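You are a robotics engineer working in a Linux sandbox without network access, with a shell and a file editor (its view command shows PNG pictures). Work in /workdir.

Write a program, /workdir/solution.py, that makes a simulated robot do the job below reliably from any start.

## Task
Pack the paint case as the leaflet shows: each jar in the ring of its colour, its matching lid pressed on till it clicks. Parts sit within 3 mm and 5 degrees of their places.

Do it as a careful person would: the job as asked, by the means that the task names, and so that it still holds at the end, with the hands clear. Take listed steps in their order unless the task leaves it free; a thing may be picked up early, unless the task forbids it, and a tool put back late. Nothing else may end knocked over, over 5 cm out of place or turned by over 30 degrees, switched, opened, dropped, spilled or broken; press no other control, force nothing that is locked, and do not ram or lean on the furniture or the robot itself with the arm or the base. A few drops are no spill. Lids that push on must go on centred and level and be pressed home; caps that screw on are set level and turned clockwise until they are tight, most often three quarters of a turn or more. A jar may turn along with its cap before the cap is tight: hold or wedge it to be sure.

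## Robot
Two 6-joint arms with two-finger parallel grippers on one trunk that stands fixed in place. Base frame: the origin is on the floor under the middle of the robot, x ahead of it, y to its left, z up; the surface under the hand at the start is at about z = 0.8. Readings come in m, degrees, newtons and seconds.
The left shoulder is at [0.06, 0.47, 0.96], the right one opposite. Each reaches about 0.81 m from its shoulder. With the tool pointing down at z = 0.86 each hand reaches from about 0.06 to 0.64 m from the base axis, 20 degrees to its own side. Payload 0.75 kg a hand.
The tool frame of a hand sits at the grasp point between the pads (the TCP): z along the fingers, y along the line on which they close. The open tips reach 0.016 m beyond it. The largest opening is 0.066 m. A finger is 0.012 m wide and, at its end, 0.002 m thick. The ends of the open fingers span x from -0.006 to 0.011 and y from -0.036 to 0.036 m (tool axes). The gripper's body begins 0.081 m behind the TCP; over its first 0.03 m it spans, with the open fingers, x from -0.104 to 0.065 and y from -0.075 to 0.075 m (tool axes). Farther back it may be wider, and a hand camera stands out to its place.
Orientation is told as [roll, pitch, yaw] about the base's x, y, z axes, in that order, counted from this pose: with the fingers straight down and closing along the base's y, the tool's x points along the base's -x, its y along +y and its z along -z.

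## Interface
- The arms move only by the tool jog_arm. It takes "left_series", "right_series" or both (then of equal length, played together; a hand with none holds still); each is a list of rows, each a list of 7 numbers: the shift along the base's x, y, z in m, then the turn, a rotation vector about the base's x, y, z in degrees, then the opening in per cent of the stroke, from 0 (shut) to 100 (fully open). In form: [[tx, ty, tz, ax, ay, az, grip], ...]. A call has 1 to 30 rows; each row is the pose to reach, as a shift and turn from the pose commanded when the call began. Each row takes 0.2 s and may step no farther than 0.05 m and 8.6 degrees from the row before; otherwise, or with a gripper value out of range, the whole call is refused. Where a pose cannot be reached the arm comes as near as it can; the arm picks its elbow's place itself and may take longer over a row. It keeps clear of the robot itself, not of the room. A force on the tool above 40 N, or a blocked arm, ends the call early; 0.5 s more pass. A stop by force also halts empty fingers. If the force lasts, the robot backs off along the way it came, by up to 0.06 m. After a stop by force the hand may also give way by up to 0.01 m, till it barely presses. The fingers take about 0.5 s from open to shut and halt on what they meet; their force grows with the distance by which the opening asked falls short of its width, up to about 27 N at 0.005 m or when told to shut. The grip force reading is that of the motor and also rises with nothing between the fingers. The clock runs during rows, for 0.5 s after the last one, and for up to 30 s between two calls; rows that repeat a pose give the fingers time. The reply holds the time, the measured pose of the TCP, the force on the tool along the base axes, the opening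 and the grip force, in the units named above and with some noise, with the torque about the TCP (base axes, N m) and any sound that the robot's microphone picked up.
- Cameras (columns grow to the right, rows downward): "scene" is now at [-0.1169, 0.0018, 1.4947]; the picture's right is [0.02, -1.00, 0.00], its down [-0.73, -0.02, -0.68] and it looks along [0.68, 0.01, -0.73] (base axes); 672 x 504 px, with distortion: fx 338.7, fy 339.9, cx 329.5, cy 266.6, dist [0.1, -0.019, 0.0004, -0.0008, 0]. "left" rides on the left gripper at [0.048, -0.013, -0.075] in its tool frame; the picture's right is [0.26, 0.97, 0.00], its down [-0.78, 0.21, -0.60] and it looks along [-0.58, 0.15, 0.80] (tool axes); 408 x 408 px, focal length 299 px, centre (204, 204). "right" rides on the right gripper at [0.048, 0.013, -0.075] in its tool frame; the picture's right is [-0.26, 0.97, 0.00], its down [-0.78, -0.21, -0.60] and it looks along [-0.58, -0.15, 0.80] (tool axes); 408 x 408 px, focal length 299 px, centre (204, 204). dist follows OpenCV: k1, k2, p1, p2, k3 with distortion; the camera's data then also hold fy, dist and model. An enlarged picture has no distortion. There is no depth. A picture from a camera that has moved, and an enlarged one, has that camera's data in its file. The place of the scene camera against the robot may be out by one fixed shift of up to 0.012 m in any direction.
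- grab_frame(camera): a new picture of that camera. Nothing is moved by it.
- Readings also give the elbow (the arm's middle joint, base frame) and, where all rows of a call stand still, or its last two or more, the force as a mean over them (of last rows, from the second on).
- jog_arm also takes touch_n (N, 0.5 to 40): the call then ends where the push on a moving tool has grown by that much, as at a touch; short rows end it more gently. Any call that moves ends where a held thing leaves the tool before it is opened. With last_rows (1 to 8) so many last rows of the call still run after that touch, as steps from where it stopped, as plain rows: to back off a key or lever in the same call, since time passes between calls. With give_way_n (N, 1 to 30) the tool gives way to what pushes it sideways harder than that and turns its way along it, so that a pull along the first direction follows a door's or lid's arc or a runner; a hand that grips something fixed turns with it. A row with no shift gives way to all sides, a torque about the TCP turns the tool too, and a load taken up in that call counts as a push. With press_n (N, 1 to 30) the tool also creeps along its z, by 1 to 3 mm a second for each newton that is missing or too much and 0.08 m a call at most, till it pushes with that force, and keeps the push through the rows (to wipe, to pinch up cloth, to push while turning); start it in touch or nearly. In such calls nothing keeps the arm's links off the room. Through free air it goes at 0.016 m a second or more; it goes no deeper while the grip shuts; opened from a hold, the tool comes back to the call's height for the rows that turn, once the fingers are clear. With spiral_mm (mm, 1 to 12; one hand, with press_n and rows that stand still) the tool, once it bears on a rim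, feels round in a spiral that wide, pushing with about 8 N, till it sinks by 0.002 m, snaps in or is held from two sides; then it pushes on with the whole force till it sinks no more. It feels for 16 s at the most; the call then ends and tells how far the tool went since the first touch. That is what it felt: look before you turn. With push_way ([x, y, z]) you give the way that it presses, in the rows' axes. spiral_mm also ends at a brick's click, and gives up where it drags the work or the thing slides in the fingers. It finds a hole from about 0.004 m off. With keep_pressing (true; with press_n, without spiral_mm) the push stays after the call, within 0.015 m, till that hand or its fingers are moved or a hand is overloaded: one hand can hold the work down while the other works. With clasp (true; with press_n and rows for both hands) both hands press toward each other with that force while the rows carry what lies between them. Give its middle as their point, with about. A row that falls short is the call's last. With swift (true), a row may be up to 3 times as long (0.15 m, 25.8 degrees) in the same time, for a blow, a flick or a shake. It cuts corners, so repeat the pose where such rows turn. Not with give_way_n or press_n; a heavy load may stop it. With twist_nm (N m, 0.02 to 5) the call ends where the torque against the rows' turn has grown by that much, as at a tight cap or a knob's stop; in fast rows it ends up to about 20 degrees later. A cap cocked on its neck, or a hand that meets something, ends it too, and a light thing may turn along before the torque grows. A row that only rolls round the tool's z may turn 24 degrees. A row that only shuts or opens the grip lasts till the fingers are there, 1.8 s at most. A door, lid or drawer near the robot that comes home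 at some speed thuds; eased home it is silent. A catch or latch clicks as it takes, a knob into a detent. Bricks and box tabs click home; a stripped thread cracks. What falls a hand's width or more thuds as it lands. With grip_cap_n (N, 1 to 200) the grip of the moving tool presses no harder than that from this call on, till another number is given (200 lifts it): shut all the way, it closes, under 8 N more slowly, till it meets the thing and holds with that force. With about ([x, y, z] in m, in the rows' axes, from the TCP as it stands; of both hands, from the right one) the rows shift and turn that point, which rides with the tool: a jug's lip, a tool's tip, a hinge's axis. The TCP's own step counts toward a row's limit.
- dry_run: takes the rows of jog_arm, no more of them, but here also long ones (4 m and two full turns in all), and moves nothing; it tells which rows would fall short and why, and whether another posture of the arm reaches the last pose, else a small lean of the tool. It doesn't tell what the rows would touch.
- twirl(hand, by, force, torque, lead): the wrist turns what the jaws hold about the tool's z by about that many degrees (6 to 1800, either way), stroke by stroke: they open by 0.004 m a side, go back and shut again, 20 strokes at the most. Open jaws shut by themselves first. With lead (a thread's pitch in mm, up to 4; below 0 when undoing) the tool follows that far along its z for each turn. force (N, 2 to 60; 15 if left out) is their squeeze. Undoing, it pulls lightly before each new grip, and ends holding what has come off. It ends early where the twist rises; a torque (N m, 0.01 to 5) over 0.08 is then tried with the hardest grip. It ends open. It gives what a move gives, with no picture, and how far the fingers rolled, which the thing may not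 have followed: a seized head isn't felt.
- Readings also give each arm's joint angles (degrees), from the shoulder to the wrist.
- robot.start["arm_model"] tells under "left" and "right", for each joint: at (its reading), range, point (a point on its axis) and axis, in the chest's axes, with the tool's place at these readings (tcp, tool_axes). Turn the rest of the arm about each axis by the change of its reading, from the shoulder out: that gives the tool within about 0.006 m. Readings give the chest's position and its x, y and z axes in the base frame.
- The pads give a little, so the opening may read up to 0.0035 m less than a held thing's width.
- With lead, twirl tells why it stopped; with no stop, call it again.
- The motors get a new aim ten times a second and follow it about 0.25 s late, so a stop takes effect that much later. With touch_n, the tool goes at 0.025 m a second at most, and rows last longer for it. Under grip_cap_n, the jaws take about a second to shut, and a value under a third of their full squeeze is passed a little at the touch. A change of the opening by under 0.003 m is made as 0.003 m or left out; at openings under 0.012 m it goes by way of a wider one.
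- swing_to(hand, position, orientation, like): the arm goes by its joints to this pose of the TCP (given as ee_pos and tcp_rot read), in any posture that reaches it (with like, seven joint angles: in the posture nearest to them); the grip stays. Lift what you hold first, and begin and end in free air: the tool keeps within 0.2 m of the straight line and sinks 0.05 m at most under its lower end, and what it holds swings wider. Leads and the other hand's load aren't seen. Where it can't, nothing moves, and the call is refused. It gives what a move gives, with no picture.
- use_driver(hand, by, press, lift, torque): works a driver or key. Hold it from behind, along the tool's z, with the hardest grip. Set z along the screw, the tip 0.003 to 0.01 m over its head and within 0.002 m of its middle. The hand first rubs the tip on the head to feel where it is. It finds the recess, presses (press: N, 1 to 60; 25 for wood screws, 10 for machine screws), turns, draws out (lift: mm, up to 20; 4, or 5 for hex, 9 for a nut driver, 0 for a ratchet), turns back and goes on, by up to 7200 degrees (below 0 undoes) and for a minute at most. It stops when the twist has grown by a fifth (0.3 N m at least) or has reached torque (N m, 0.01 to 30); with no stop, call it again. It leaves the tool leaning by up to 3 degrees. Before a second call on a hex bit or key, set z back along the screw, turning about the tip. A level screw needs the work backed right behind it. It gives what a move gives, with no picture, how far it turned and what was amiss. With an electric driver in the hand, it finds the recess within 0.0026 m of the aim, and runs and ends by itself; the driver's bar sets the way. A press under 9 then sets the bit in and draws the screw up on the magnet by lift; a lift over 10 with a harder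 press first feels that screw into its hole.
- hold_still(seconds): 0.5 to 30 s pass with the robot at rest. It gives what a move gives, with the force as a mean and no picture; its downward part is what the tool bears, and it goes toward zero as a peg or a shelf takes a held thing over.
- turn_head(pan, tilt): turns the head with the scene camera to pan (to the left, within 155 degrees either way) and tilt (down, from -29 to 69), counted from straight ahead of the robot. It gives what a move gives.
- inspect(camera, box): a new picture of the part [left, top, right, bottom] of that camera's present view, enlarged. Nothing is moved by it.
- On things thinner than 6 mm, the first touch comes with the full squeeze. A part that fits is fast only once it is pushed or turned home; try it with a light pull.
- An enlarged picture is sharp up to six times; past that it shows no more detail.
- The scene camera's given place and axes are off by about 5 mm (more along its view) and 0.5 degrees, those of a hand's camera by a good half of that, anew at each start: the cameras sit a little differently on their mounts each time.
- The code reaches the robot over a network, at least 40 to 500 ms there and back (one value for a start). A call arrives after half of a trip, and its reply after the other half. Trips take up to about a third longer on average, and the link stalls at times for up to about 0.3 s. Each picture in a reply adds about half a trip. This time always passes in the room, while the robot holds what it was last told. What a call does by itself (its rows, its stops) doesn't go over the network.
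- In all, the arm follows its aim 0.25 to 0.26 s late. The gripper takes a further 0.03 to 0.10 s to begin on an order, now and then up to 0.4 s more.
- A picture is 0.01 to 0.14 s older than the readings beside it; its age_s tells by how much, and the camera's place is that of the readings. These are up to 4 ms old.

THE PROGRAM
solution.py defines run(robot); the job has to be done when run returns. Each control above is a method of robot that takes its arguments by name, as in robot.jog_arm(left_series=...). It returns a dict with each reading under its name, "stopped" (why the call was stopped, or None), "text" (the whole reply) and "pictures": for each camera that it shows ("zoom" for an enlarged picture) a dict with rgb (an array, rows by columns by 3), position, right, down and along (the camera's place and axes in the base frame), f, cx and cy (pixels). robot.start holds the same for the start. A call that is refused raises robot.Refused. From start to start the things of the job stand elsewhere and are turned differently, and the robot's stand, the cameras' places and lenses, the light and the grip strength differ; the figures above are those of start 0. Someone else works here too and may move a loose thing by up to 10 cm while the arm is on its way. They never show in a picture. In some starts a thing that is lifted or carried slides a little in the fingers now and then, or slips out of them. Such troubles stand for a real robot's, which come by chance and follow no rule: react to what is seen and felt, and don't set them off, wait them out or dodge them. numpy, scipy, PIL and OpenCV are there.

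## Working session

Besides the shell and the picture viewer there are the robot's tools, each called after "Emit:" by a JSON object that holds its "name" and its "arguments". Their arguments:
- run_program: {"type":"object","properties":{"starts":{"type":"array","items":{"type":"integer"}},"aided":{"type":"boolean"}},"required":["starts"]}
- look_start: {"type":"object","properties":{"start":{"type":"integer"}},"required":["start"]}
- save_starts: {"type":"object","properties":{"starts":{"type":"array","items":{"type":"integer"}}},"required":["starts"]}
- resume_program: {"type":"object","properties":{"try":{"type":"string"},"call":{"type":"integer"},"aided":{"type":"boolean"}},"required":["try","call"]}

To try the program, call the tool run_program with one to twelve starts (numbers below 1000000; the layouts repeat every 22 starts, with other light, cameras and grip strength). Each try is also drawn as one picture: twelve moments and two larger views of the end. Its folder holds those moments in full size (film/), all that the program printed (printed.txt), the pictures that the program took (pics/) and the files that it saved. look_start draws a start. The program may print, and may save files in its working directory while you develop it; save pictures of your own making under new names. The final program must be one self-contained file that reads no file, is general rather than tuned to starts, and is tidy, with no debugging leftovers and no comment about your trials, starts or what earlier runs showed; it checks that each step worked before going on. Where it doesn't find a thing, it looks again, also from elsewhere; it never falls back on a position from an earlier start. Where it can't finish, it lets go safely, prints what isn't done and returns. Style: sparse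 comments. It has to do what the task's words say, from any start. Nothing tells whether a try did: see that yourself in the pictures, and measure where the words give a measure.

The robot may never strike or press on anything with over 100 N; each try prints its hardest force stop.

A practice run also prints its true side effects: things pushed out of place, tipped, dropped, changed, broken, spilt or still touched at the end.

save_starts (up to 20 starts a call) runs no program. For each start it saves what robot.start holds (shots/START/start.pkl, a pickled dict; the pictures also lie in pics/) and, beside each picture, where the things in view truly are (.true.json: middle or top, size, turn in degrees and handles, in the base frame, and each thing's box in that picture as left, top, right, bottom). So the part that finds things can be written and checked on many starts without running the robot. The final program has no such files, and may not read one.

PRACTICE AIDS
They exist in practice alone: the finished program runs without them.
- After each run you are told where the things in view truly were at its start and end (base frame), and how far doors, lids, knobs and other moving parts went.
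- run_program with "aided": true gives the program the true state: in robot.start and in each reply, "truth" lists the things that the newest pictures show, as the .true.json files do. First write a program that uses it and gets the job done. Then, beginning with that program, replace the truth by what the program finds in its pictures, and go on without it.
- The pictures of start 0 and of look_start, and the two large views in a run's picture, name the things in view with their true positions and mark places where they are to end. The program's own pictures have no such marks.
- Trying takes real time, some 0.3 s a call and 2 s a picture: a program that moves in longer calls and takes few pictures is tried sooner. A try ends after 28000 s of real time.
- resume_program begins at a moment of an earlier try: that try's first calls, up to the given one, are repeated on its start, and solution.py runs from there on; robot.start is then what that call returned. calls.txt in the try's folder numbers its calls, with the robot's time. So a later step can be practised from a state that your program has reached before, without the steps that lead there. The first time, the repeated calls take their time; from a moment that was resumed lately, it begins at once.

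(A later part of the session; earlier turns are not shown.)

```bash
cd /workdir; sed -n 1,330p src/j_job.py
```

```text
# ---------------------------------------------------------------- the job

STEPS = [['pale divider'], ['dark divider'], ['muller'], ['bottle'], ['cup'], ['soap'],
         [c + ' jar' for c in RINGS], [c + ' lid' for c in RINGS]]
LID_SEAT = 37
# Heights above its place at which a part can catch on the way down, in mm.
CATCHES = {'pale divider': [RIM - FLOOR], 'dark divider': [40, RIM - FLOOR, 20], 'tool': [40],
           'jar': [INSERT - FLOOR], 'lid': [46 - LID_SEAT]}


class Lost(Trouble):
    """A thing is not where it was believed to be."""


class Aim:
    """Where to try next to get a thing in, given where it has caught so far."""
    GRID = np.mgrid[-16:17, -16:17].reshape(2, -1).T * .25 * MM

    def __init__(self, place, play):
        self.place, self.play, self.drift = place, play, np.zeros(2)
        away = np.hypot(*self.GRID.T) / MM
        self.odds = np.exp(-away ** 2) + .15 * np.exp(-(away / 2.5) ** 2)

    def at(self, height):
        return shifted(self.place(), np.r_[self.GRID[self.odds.argmax()] - self.drift, height])

    def missed(self, B):
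        miss = (B - self.place())[:2, 3]
        self.drift = np.clip(self.drift + .3 * (miss - self.GRID[self.odds.argmax()]), -MM, MM)
        self.odds = self.odds * (1 - .8 * np.exp(-((self.GRID - miss) ** 2).sum(1) / self.play ** 2))


class Packer(Cell):
    def __init__(self, robot):
        super().__init__(robot)
        self.route, self.origin, self.outlook, self.leeway = None, None, 0, 1.9 * MM
        self.mishaps = Trouble, robot.Refused, ValueError, IndexError, cv2.error

    def jar_of(self, thing):
        return [self.things[thing.name.replace('lid', 'jar')]] if thing.kind == 'lid' else []

    def mate(self, thing):
        """The part in the case that a thing has to fit onto, if any."""
        mates = [self.things['pale divider']] if thing.name == 'dark divider' else self.jar_of(thing)
        return [t for t in mates if t.holder is self.case]

    def goal(self, thing):
        """Where a thing belongs. It goes by its mate, once that stands in the case."""
        word = thing.name.split()[0]
        xy = (CROSSING, 0) if thing.kind == 'divider' else BAYS.get(word) or RINGS[word]
        place = np.r_[xy, FLOOR + LID_SEAT * (thing.kind == 'lid')] * MM
        for mate in self.mate(thing):
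            off = carry(mate.value, UP * mate.shape.hi[2] * .9)[:2] - place[:2]
            share, most = (1, 1.2 * MM) if thing.kind == 'lid' else (.7, .6 * MM)
            place[:2] += np.clip(share * off, -most, most)
        return self.case.pose @ pose(rz(np.pi / 2 * (word == 'dark')), place)

    def misfit(self, thing):
        """How far a thing is from its place: sideways, upward and in angle."""
        E = inv(self.goal(thing)) @ thing.pose
        shift = carry(E, thing.shape.middle) - thing.shape.middle
        yaw = wrap(heading(E[:, 0]) * thing.turns) / max(thing.turns, 1)
        return np.hypot(*shift[:2]), shift[2], np.hypot(tilt(E), yaw)

    def placed(self, thing):
        if not thing.known or thing.holder in self.arms:
            return False
        aside, above, askew = self.misfit(thing)
        if thing.kind == 'lid':
            return aside < 3 * MM and above < 6 * MM and askew < 9 * DEG
        return (aside < (self.leeway if thing.kind == 'tool' else 2.6 * MM)
                and above < (3 if thing.kind == 'divider' else 5) * MM and askew < 4.5 * DEG)

    def done(self, thing):
        if thing.kind == 'lid':
            return thing.fast and thing.known and self.misfit(thing)[0] < 8 * MM
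        return thing.fast or self.placed(thing)

    def snap(self, lid, clicked):
        for thing in [lid] + self.jar_of(lid):
            thing.fast = clicked

    # ------------------------------------------------------------ looking

    def begin(self):
        for arm in self.arms:
            self.calibrate(self.picture([self.robot.start['pictures'][arm.name]], arm))
            self.park(arm)
        for tilt_down in (50, 56, 44):
            self.aim_head(0, tilt_down)
            self.survey()
            if self.find_case():
                break
        else:
            raise Trouble('the case was not found')
        self.balance(self.map)
        self.draw_map(self.map.shots)
        self.outset = self.map.thumbnail()
        self.take_stock(anew=False)
        for arm in self.arms:
            self.get_bearings(arm)
        for thing in self.things.values():
            if thing.grips and (not thing.known or self.doubtful(thing)):
                self.attempt(self.seek, thing)

    def aim_head(self, pan, tilt_down):
        self.robot.turn_head(pan=pan, tilt=tilt_down)
        self.overview = self.robot.grab_frame(camera='scene')['pictures']['scene']
        self.head.reset(camera_pose(self.overview), spread(8 * MM, .4 * DEG))

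    def get_bearings(self, arm):
        """Learns the errors of an arm from views of the case."""
        sightings = 0
        for yaw in (15, 65, 40, -10, 90):
            point = carry(self.case.pose, np.array([-40 + 20 * arm.side, 0, INSERT]) * MM)
            pic = self.view(arm, point, arm.side * yaw * DEG)
            sightings += bool(self.observe(pic, self.case)[0])
            if sightings == 2:
                self.balance(pic)
                return self.park(arm)
        raise Trouble(f'the {arm.name} camera does not show the case')

    def lose(self, thing):
        """Forgets where a thing is; if it was near its place, it may well be in it."""
        near = gap(thing.pose, self.goal(thing))[0] < .08
        thing.forget()
        thing.hints = [self.goal(thing)] * int(near)

    def doubtful(self, thing):
        return not thing.checked and (not thing.upright or thing.last is not None)

    def seek(self, thing):
        """Looks for a thing with the hands' cameras: where it seems to be, where it was, and along the table."""
        if thing.known:
            thing.hints, thing.holder, thing.known = [thing.pose] + thing.hints, None, False
        stray, spots = self.straying(thing), []
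        along = [self.case.pose @ pose(None, (u, v, 0)) for u in (-.27, .25, -.42, .38, 0) for v in (-.06, .07)]
        likely = [B[:2, 3] for B in thing.hints] + ([] if thing.last is None else [thing.last])
        for xy in likely + [B[:2, 3] for B in sorted(along, key=stray)]:
            if all(np.linalg.norm(xy - other) > 50 * MM for other in spots):
                spots.append(xy)
        for xy in spots[:1] + spots:
            arm = self.arms[int(xy[1] < 0)]
            self.park(self.other(arm))
            self.outlook = (self.outlook + 50) % 110
            if self.search(self.view(arm, np.r_[xy, TABLE + .02], arm.side * (self.outlook - 30) * DEG), thing):
                return
        thing.refuted += [B[:2, 3] for B in thing.hints[:1]]
        raise Lost(f'the {thing.name} was not found')

    def look(self, arm, thing, scene=True):
        """Checks the case and a thing in or over it, with the hand's camera and from above."""
        things = [self.case] + [mate for mate in self.mate(thing) if thing.holder is arm] + [thing]
        self.case.loosen([.2 * MM, .2 * MM, 0], [0, 0, .05 * DEG])
        if thing.holder is arm:
            thing.fade(1, self.slip(thing) * .1 ** 2)
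        verdicts = [self.observe(self.hand_picture(arm), *things)]
        if scene or not all(verdicts[0]):
            verdicts.append(self.observe(self.scene_picture(thing.pose[:3, 3], .11), *things))
        if not any(v[0] for v in verdicts):
            raise Lost('the case is not where it was')
        if not any(v[-1] for v in verdicts):
            if thing.holder is not arm:
                self.lose(thing)
            raise Lost(f'the {thing.name} is not to be seen')

    # ------------------------------------------------------------ taking

    def plan(self, thing):
        terrain = self.terrain(thing, *self.jar_of(thing))
        stops = [(self.goal(thing), 0)]
        route = Route(self.arms, thing, stops, terrain)
        held = thing.holder in self.arms
        if thing.kind != 'divider' and (route.next_stop(thing.holder) if held else route.start())[0] > RELAY + 1:
            if not held:
                self.survey()
            spots = self.spare_spots(thing, terrain, tilt(thing.pose) > 40 * DEG)
            route = Route(self.arms, thing, stops + spots, terrain)
        return route

    def spare_spots(self, thing, terrain, lying):
        """Poses on free wood in which a thing can be set down for a while, each with its cost."""
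        reach = thing.shape.hi[0] + (12 if lying else 8) * MM
        u, v = np.mgrid[-.5:.51:.02, -.135:.1:.015].reshape(2, -1)
        outside = (abs(u) > .17 + reach) | (abs(v) > .085 + reach)
        rim = reach * np.array([rz(a)[0] for a in np.arange(12) * np.pi / 6])
        free = [(self.roughness(X[:2], reach + 6 * MM) + 2 * (terrain.far[terrain.cell(X + rim)] > 0).mean(), X[:2])
                for X in carry(self.case.pose, np.c_[u, v, 0 * u][outside])
                if not terrain.wide[terrain.cell(X + rim)].any()]
        spots = []
        for rough, xy in sorted(free, key=lambda f: f[0]):
            if rough < 1 and all(np.linalg.norm(xy - other) > 45 * MM for _, other in spots):
                spots.append((rough, xy))
        turns = [rz(heading(self.case.pose[:, 0]) + k * np.pi / 6) for k in range(3 if thing.turns else 1)]
        turns += [rz(k * np.pi / 4) @ rx(np.pi / 2) for k in range(8 * lying)]
        return [(resting(thing.shape, R, xy, TABLE), RELAY + rough) for rough, xy in spots[:30] for R in turns]

    def sight_for_grasp(self, arm, thing, number):
        """Sees a thing with the hand's camera and gives the tool's pose for a grasp of it."""
        pic = self.hand_picture(arm)
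        near = [t for t in self.known(thing) if t.grips and not t.holder and gap(t.pose, thing.pose)[0] < .075]
        thing.fade(1, self.slip(thing) * .2 ** 2)
        if not self.observe(pic, thing, *near)[0]:
            thing.shunned.append(arm.pose)
            thing.forget(refuted=not thing.checked)
            raise Lost(f'the {thing.name} is not where it was')
        if thing.upright:
            pivot = pose(None, thing.shape.middle * (1.8 if thing.kind == 'divider' else 1))
            thing.value = thing.value @ pivot @ pose(aligning(UP, thing.pose[2, :3])) @ inv(pivot)
        costs, tools = rate(arm, thing, thing.pose, TAKE, self.terrain(thing, *self.jar_of(thing)))
        turns = np.array([gap(T, arm.pose)[1] for T in tools[number]])
        spin = np.argmin(costs[number] + 3 * turns)
        if costs[number, spin] > NEVER or turns[spin] > 45 * DEG:
            raise Trouble(f'the {thing.name} has to be taken in another way')
        return tools[number, spin]

    def approach(self, arm, thing, T, stages):
        """Brings the fingers to some millimetres short of a grasp, stage by stage, and notes what they bump into."""
        for short in stages:
            arm.straight(backed(T, short * MM), (8 if short > 20 else 5 if short else 2) * MM, free=short > 0)
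            lag = (T - arm.pose)[:3, 3] @ T[:3, 2] - short * MM
            note(self, 'lag', thing, arm, short, lag)
            if lag > (5.5 if short == 0 and len(thing.bumps) < 4 else 8.5) * MM:
                thing.bumps.append(carry(arm.pose, hand_points(arm.width)[:16]))
                thing.shunned += [T] * (short > 0)
                thing.loosen(2 * MM, 3 * DEG)
                raise Trouble(f'something is in the way of the fingers at the {thing.name}')

    def fetch(self, thing):
        self.route = self.plan(thing)
        cost, arm, number = self.route.start()
        grasp = thing.grips[number]
        note(self, 'fetch', thing, arm, cost, grasp)
        if cost > 2 * CROWDED and not thing.checked:
            return self.seek(thing)
        if cost > BLOCKED:
            thing.forget(refuted=True)
            raise Lost(f'the {thing.name} is out of reach')
        self.park(self.other(arm))
        costs, tools = rate(arm, thing, thing.pose, TAKE, self.route.terrain)
        arm.grip = min(grasp.width + 2 * TAKE, OPEN)
        self.hover(arm, backed(tools[number, costs[number].argmin()], 60 * MM))
        self.approach(arm, thing, self.sight_for_grasp(arm, thing, number), (50, 39, 28) if cost > CROWDED else (28,))
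        T = self.sight_for_grasp(arm, thing, number)
        self.approach(arm, thing, T, (18, 6, 0))
        note(self, 'grasp', thing, arm, T)
        if not arm.grips(grasp.width):
            empty = arm.width < arm.grip + 1.5 * MM
            arm.squeeze(grasp.width + 2 * TAKE)
            thing.shunned.append(T)
            if empty:
                thing.forget(refuted=True)
                raise Lost(f'the fingers found no {thing.name}')
            thing.loosen(3 * MM, 5 * DEG)
            raise Trouble(f'the fingers did not close well on the {thing.name}')
        self.origin = T @ inv(grasp.tool)
        overhung = not thing.holder and self.route.terrain.far[self.route.terrain.cell(T[:3, 3])] > TABLE + .098
        self.take(arm, thing, self.origin)
        arm.straight(raised(backed(arm.pose, 30 * MM), 15 * MM) if overhung else raised(arm.pose, 45 * MM), 5 * MM)
        self.check_hold(arm)
        thing.bumps = []
        thing.fade(1, self.slip(thing) * .3 ** 2)
        self.observe(self.hand_picture(arm), thing)

    def take(self, arm, thing, B):
        thing.put(B, spread(1 * MM, 1.2 * DEG), arm)
        thing.fast, thing.home = False, B if thing.home is None else thing.home
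        arm.load, arm.hold, arm.tries = thing, arm.width, 0
        arm.anchor(arm.slack)

    def hand_over(self, giver):
        """Passes a divider to the other hand, which takes it by its faces."""
        thing, taker = giver.load, self.other(giver)
        for first in (True, False):
            B, tool = self.route.meeting(giver, taker)
            note(self, 'meeting', thing, giver, B, tool)
            self.travel(giver, B @ inv(thing.value))
            self.check_hold(giver)
            if not first or self.check_notch(giver):
                break
        taker.grip = PASSING
        self.travel(taker, backed(thing.pose @ tool, 60 * MM))
        try:
            for short in (30, 15, 0):
                if not self.observe(self.hand_picture(taker), thing)[0]:
                    raise Trouble(f'the {taker.name} camera does not show the {thing.name}')
                taker.straight(backed(thing.pose @ tool, short * MM), 5 * MM)
            if not taker.grips(2 * thing.shape.hi[1]):
                raise Trouble(f'the {taker.name} hand has missed the {thing.name}')
            giver.load = None
            self.take(taker, thing, taker.pose @ inv(tool))
        finally:
            thing.shunned += [taker.pose] * (not taker.load)
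            empty = giver if taker.load else taker
            empty.squeeze(empty.width + 3 * TAKE)
            empty.anchor(empty.slack)
            empty.straight(backed(empty.pose, 60 * MM), 6 * MM)
            self.park(empty)
        self.check_hold(taker)
        thing.fade(1, self.slip(thing) * .3 ** 2)
        self.observe(self.hand_picture(taker), thing)

    def check_notch(self, arm):
        """Tells if the held divider's notch is where it is believed to be; if not, puts the belief right."""
        thing, lead = arm.load, 0
        for pic in self.hand_picture(arm), self.scene_picture(carry(thing.pose, thing.shape.middle), .09):
            thing.fade(1, self.slip(thing) * .3 ** 2)
            self.observe(pic, thing)
            T = inv(self.eye(pic)[0]) @ thing.pose
            sight = self.sight(pic, thing, T)
            lead += sight.notched(T) - sight.notched(overturned(thing.shape, T))
            note(self, 'notch', thing, arm, lead)
        if lead < 0:
            thing.put(overturned(thing.shape, thing.pose), spread(1 * MM, 1.2 * DEG), arm)
        return lead >= 0

    def check_hold(self, arm):
        thing = arm.load
        if arm.width < max(arm.hold - 6 * MM, arm.grip + 1.5 * MM):
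            arm.load = None
            self.lose(thing)
            raise Lost(f'the {thing.name} has slipped from the fingers')

    # ------------------------------------------------------------ putting

    def deliver(self, arm):
        thing = arm.load
        cost, stop, spin = self.route.next_stop(arm)
```

```bash
cd /workdir; sed -n 331,650p src/j_job.py
```

```text
        if cost > NEVER or stop == 0 and cost > RELAY + 2:
            self.route = self.plan(thing)
            cost, stop, spin = self.route.next_stop(arm)
        note(self, 'deliver', thing, arm, cost, stop)
        arm.tries += 1
        if cost > self.route.by_hand:
            self.hand_over(arm)
        elif cost > NEVER or arm.tries > 3 and thing.kind != 'divider':
            self.put_aside(arm)
            raise Trouble(f'the {thing.name} has to be taken in another way')
        elif stop == 0:
            self.insert(arm, lambda: self.goal(thing) @ spin)
        else:
            self.set_down(arm, self.route.stops[stop][0] @ spin)

    def carry_to(self, arm, B, step=2.5 * MM, free=False):
        """Moves the held thing straight to a pose; returns how far above that it stays."""
        arm.straight(B @ inv(arm.load.value), step, free)
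        self.check_hold(arm)
        return arm.load.pose[2, 3] - B[2, 3]

    def arrive(self, arm, B):
        arm.follow(arm.run_up(B @ inv(arm.load.value), -UP, 8 * MM))
        self.check_hold(arm)

    def set_down(self, arm, B, doubt=BOARD + 4 * MM):
        thing = arm.load
        self.travel(arm, raised(B, doubt + 18 * MM) @ inv(thing.value))
        self.check_hold(arm)
        self.observe(self.hand_picture(arm), self.case, thing)
        self.observe(self.scene_picture(thing.pose[:3, 3], .11), thing)
        self.arrive(arm, raised(B, doubt + 3 * MM))
        self.sink(arm, lambda: B, doubt)
        self.release(arm, None)
        if not self.observe(self.hand_picture(arm), thing)[0]:
            thing.forget()
            thing.hints = [B]
            raise Lost(f'the {thing.name} has not stayed where it was set down')

    def put_aside(self, arm):
        """Sets the held thing down on free wood or where it came from, even if it hangs lower than it seems to."""
        thing, terrain = arm.load, self.terrain()
        stops = [(self.origin, RELAY + 1)] + self.spare_spots(thing, terrain, True)
        cost, stop, spin = best_stop(arm, stops, terrain)
        for doubt in (12, 45, 90):
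            if arm.load and cost < NEVER:
                self.attempt(self.set_down, arm, stops[stop][0] @ spin, doubt * MM)

    def insert(self, arm, place):
        thing = arm.load
        aim = Aim(place, (.9 if thing.kind == 'divider' else 1.3) * MM)
        catches = np.array(CATCHES.get(thing.name) or CATCHES[thing.kind]) * MM
        self.travel(arm, aim.at(catches[0] + 14 * MM) @ inv(thing.value))
        self.check_hold(arm)
        self.look(arm, thing)
        arm.clicked = False
        for attempt in range(12):
            self.arrive(arm, aim.at(catches[0] + 4 * MM))
            if thing.kind == 'divider' or attempt % 2 == 0:
                self.look(arm, thing)
            if self.enter(arm, aim, catches):
                break
            self.carry_to(arm, raised(thing.pose, catches[0] + 6 * MM - self.misfit(thing)[1]), 4 * MM)
        else:
            thing.shunned.append(arm.pose)
            raise Trouble(f'the {thing.name} does not go in')
        if thing.kind == 'lid':
            self.press(arm, 3, lambda: self.misfit(thing)[1])
        elif thing.kind == 'tool':
            self.centre(arm, place)
        else:
            self.sink(arm, place)
        self.release(arm, self.case)
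        if thing.kind == 'lid':
            thing.put(raised(place(), 1.5 * MM), spread([.7 * MM, .7 * MM, 1.5 * MM], 2 * DEG), self.case)
            self.snap(thing, arm.clicked)
        elif thing.kind == 'tool':
            B = thing.pose
            standing = pose(aligning(B[:3, 2], UP) @ B[:3, :3], np.r_[B[:2, 3], place()[2, 3]])
            thing.put(standing, spread([1.3 * MM, 1.3 * MM, .3 * MM], [.3 * DEG, .3 * DEG, 1.5 * DEG]), self.case)
        self.look(arm, thing, scene=False)
        note(self, 'placed', thing, arm)

    def enter(self, arm, aim, catches):
        """Lowers the held thing gently past each edge on which it can catch; tells if it got by them all."""
        thing = arm.load
        self.arrive(arm, aim.at(catches[0] + 3 * MM))
        note(self, 'ready', thing, arm)
        for number, catch in enumerate(catches):
            # The dark divider's last catch is the notch; a miss there says nothing about the grooves.
            aim, tries = (copy.copy(aim), 6) if number == 2 else (aim, 1)
            for again in range(tries):
                if again or self.misfit(thing)[1] > catch + 7 * MM:
                    self.carry_to(arm, aim.at(catch + 3 * MM), free=True)
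                stuck = self.carry_to(arm, aim.at(catch - 3.5 * MM)) > 2 * MM
                note(self, 'peck', thing, arm, catch, stuck)
                if not stuck or arm.clicked:
                    break
                aim.missed(thing.pose)
            else:
                return False
            if thing.kind == 'divider' and catch < 30 * MM:
                thing.fade(1, self.slip(thing) * .2 ** 2)
                self.look(arm, thing)
                ends = carry(thing.pose, np.outer([-1, 1], [thing.shape.hi[0], 0, 0]))[:, 2]
                note(self, 'ends', thing, arm, ends - aim.at(catch)[2, 3])
                if ends.max() > aim.at(catch)[2, 3] - 1 * MM:
                    return False
        return True

    def sink(self, arm, place, doubt=4 * MM):
        """Lowers the held thing until it stands on ground that is no more than doubt above its place."""
        thing = arm.load
        target = height = thing.pose[2, 3] - place()[2, 3]
        while True:
            target = max(target - 14 * MM, doubt - MM) if target > doubt + MM else target - 3 * MM
            lag, before = self.carry_to(arm, raised(place(), target)), height
            height = target + lag
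            borne = lag > 1.2 * MM and (height < 1.5 * MM or before - height < .8 * MM)
            if height < doubt and borne or height < -5 * MM:
                break
            if lag > 10 * MM:
                raise Trouble(f'the {thing.name} is caught on the way down')
            if thing.kind == 'tool' and height > doubt + 3 * MM and before - height > 3 * MM:
                arm.anchor(arm.slack)
                target = height
        note(self, 'sunk', thing, arm)

    def centre(self, arm, place):
        """Sets a tool down until it stands in the middle of its compartment."""
        thing, drift = arm.load, np.zeros(3)
        for tolerance in np.array([1, 1.1, 1.2, 1.4, 1.6, np.inf]) * MM:
            self.sink(arm, lambda: shifted(place(), -drift))
            drift[:2] += .4 * (thing.pose - place())[:2, 3]
            thing.fade(1, self.slip(thing) * .3 ** 2)
            self.observe(self.hand_picture(arm), thing)
            note(self, 'foot', thing, arm)
            if np.hypot(*(thing.pose - place())[:2, 3]) < tolerance:
                return
            for height in (5, 4):
                self.carry_to(arm, shifted(raised(place(), height * MM), -drift), free=True)

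    def press(self, arm, most, above):
        """Pushes a lid straight down, harder and harder until it clicks, and eases off again."""
        start, lead, relaxed = arm.pose, np.zeros(6), arm.give(1)
        for force in range(3, most + 1, 4):
            if arm.clicked or above() < -3.5 * MM:
                break
            upright = arm.solve(raised(start, arm.pose[2, 3] - start[2, 3]))[0]
            lead += .6 * (upright - arm.q)
            aim = upright + lead + arm.give(force)
            reply = arm.jog([(arm.aim + aim) / 2, aim])
            note(self, 'press', arm.load, arm, force, above(), start, reply)
            if reply['stopped']:
                return
        aim = arm.q + relaxed
        arm.jog([arm.aim + (aim - arm.aim) * k / 3 for k in (1, 2, 3)])
        arm.slack = relaxed

    def press_home(self, lid):
        """Presses a lid that lies on its jar with the shut fingertips."""
        top = carry(lid.pose, UP * lid.shape.hi[2])
        turns = [pointing(yaw, lean) for yaw in np.arange(24) * np.pi / 12 for lean in np.arange(5) * 11 * DEG]
        tools = np.array([pose(R, top - R @ FINGERTIP) for R in turns])
        terrain = self.terrain(lid, *self.jar_of(lid))
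        costs = np.array([ease(arm, tools, 0, terrain, TABLE) for arm in self.arms]) + reluctance(lid, tools)
        a, k = np.unravel_index(costs.argmin(), costs.shape)
        arm, R = self.arms[a], turns[k]
        self.park(self.other(arm))
        arm.grip = 0
        self.hover(arm, raised(tools[k], 25 * MM))
        self.look(arm, lid)
        T = pose(R, carry(lid.pose, UP * lid.shape.hi[2]) - R @ FINGERTIP)
        for _ in range(2):
            arm.follow(arm.run_up(raised(T, 5 * MM), -UP, 8 * MM))
        arm.clicked = False
        arm.straight(raised(T, -1 * MM), 2 * MM, free=False)
        self.press(arm, 39, lambda: arm.pose[2, 3] - T[2, 3] + 4 * MM)
        arm.straight(raised(arm.pose, 30 * MM), 6 * MM)
        self.snap(lid, arm.clicked)
        lid.loosen(1 * MM, 2 * DEG)
        self.look(arm, lid)
        note(self, 'pressed', lid, arm)
        if not lid.fast:
            lid.shunned.append(T)
            raise Trouble(f'the {lid.name} has not clicked')

    def release(self, arm, holder):
        thing = arm.load
        thing.put(thing.pose, spread(1 * MM, 1.5 * DEG), holder)
        arm.load, thing.checked = None, True
        arm.squeeze(arm.width + 2 * LET_GO + 1.5 * MM)
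        arm.anchor(arm.slack)
        arm.straight(raised(backed(arm.pose, 20 * MM), 30 * MM), 6 * MM)

    # ------------------------------------------------------------ the whole

    def attempt(self, step, *arguments):
        """Takes a step. If it goes wrong, gets the hands clear, looks at the table if need be, and gives False."""
        try:
            step(*arguments)
            return True
        except self.mishaps as trouble:
            print(trouble)
            lost = isinstance(trouble, Lost)
        for arm in self.arms:
            try:
                if arm.pose[2, 3] < TABLE + .12:
                    arm.anchor(0 * arm.slack)
                    arm.straight(raised(arm.pose, 50 * MM), 6 * MM)
                if arm.load:
                    self.check_hold(arm)
            except self.mishaps:
                lost = True
        try:
            if lost:
                self.take_stock()
        except self.mishaps as trouble:
            print(trouble)
        return False

    def advance(self, thing):
        if not self.case.known:
            self.take_stock()
        elif thing.holder in self.arms:
            self.deliver(thing.holder)
        elif not thing.known or self.doubtful(thing):
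            self.seek(thing)
        elif self.placed(thing):
            self.press_home(thing)
        else:
            self.fetch(thing)

    def pack(self, thing):
        troubles = 0
        for _ in range(40):
            if self.done(thing) or troubles > 11:
                break
            troubles += (not self.attempt(self.advance, thing)) * (1 if thing.known else 3)
        if thing.holder in self.arms:
            self.attempt(self.put_aside, thing.holder)

    def easiest(self, things):
        """Of things that may go in any order: one with room around it, far places first."""
        def rank(thing):
            if not thing.known:
                return 2, 0
            route = Route(self.arms, thing, [(self.goal(thing), 0)], self.terrain(thing, *self.jar_of(thing)))
            picks = min(rate(arm, thing, thing.pose, TAKE, route.terrain)[0].min() for arm in self.arms)
            return int(picks > CROWDED or tilt(thing.pose) > 40 * DEG), -route.held.min()
        return min(things, key=rank) if len(things) > 1 else things[0]

    def pack_all(self):
        for step in STEPS:
            things = [self.things[name] for name in step]
            things = [t for t in things if all(self.done(jar) for jar in self.jar_of(t))]
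            while things := [t for t in things if not self.done(t)]:
                thing = self.easiest(things)
                self.pack(thing)
                things.remove(thing)
                if thing.kind == 'divider':
                    thing.fast = self.done(thing)
                if thing.holder in self.arms or thing.kind == 'divider' and not thing.fast:
                    return
            if step == ['soap']:
                self.attempt(self.review)
                for thing in self.things.values():
                    if thing.kind == 'tool' and thing.holder is self.case:
                        self.pack(thing)
                self.leeway = 2.7 * MM

    def review(self):
        """Looks over all that is in the case, from above and with a hand's camera."""
        for arm in self.arms:
            self.park(arm)
        packed = [t for t in self.known() if t.holder is self.case and (t.kind == 'lid' or not t.fast)]
        for thing in packed:
            thing.loosen([.6 * MM, .6 * MM, .3 * MM], [.4 * DEG, .4 * DEG, .6 * DEG])
        self.case.loosen([1 * MM, 1 * MM, 0], [0, 0, .3 * DEG])
        verdicts = [self.observe(self.scene_picture(raised(self.case.pose, .03)[:3, 3], .19), self.case, *packed)]
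        for arm, u in zip(self.arms, (-62, CROSSING)):
            point = carry(self.case.pose, np.array([u, 0, RIM]) * MM)
            if any(gap(t.pose, pose(None, point))[0] < .08 for t in packed):
                verdicts.append(self.observe(self.view(arm, point, arm.side * 30 * DEG), self.case, *packed))
                self.park(arm)
        for thing, *seen in list(zip([self.case] + packed, *verdicts))[1:]:
            note(self, 'review', thing, self.arms[0])
            if False in seen and True not in seen:
                self.lose(thing)

    def undone(self):
        return [name for step in STEPS for name in step if not self.done(self.things[name])]

    def work(self):
        self.begin()
        for _ in range(3):
            self.pack_all()
            if any(arm.load for arm in self.arms):
                break
            self.attempt(self.review)
            if not self.undone():
                break


def run(robot):
    packer = Packer(robot)
    for step in [packer.work] + [functools.partial(packer.park, arm) for arm in packer.arms]:
        try:
            step()
        except packer.mishaps as trouble:
            print(trouble)
    print('Not done: ' + ', '.join(packer.undone()) if packer.undone() else 'The case is packed.')
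```

```bash
cd /workdir; cat build.sh; ./build.sh final; python3 dev/unused.py; wc -l solution.py; grep -n -E "note\(self|trace|truth|open\(" solution.py | head; cp solution.py /tmp/final_041.py
```

```text
#!/bin/bash
# ./build.sh            -> dev/lib.py only;  ./build.sh final -> clean solution.py;  ./build.sh a.py b.py -> solution.py with dev hooks
cd /workdir; cat src/[a-z]_*.py > dev/lib.py
if [ "$1" = final ]; then grep -v -E "^\s+(trace|trace_search|note)\(self, " dev/lib.py > solution.py; elif [ -n "$1" ]; then (cd dev; cat lib.py hook.py "$@") > solution.py; fi
unused def run
stored never loaded set()
undefined set()
long [] lines 2278
2278 solution.py
33:    sine, cosine = np.linalg.norm(v), (np.trace(R) - 1) / 2
924:    def note(self, reading):
```

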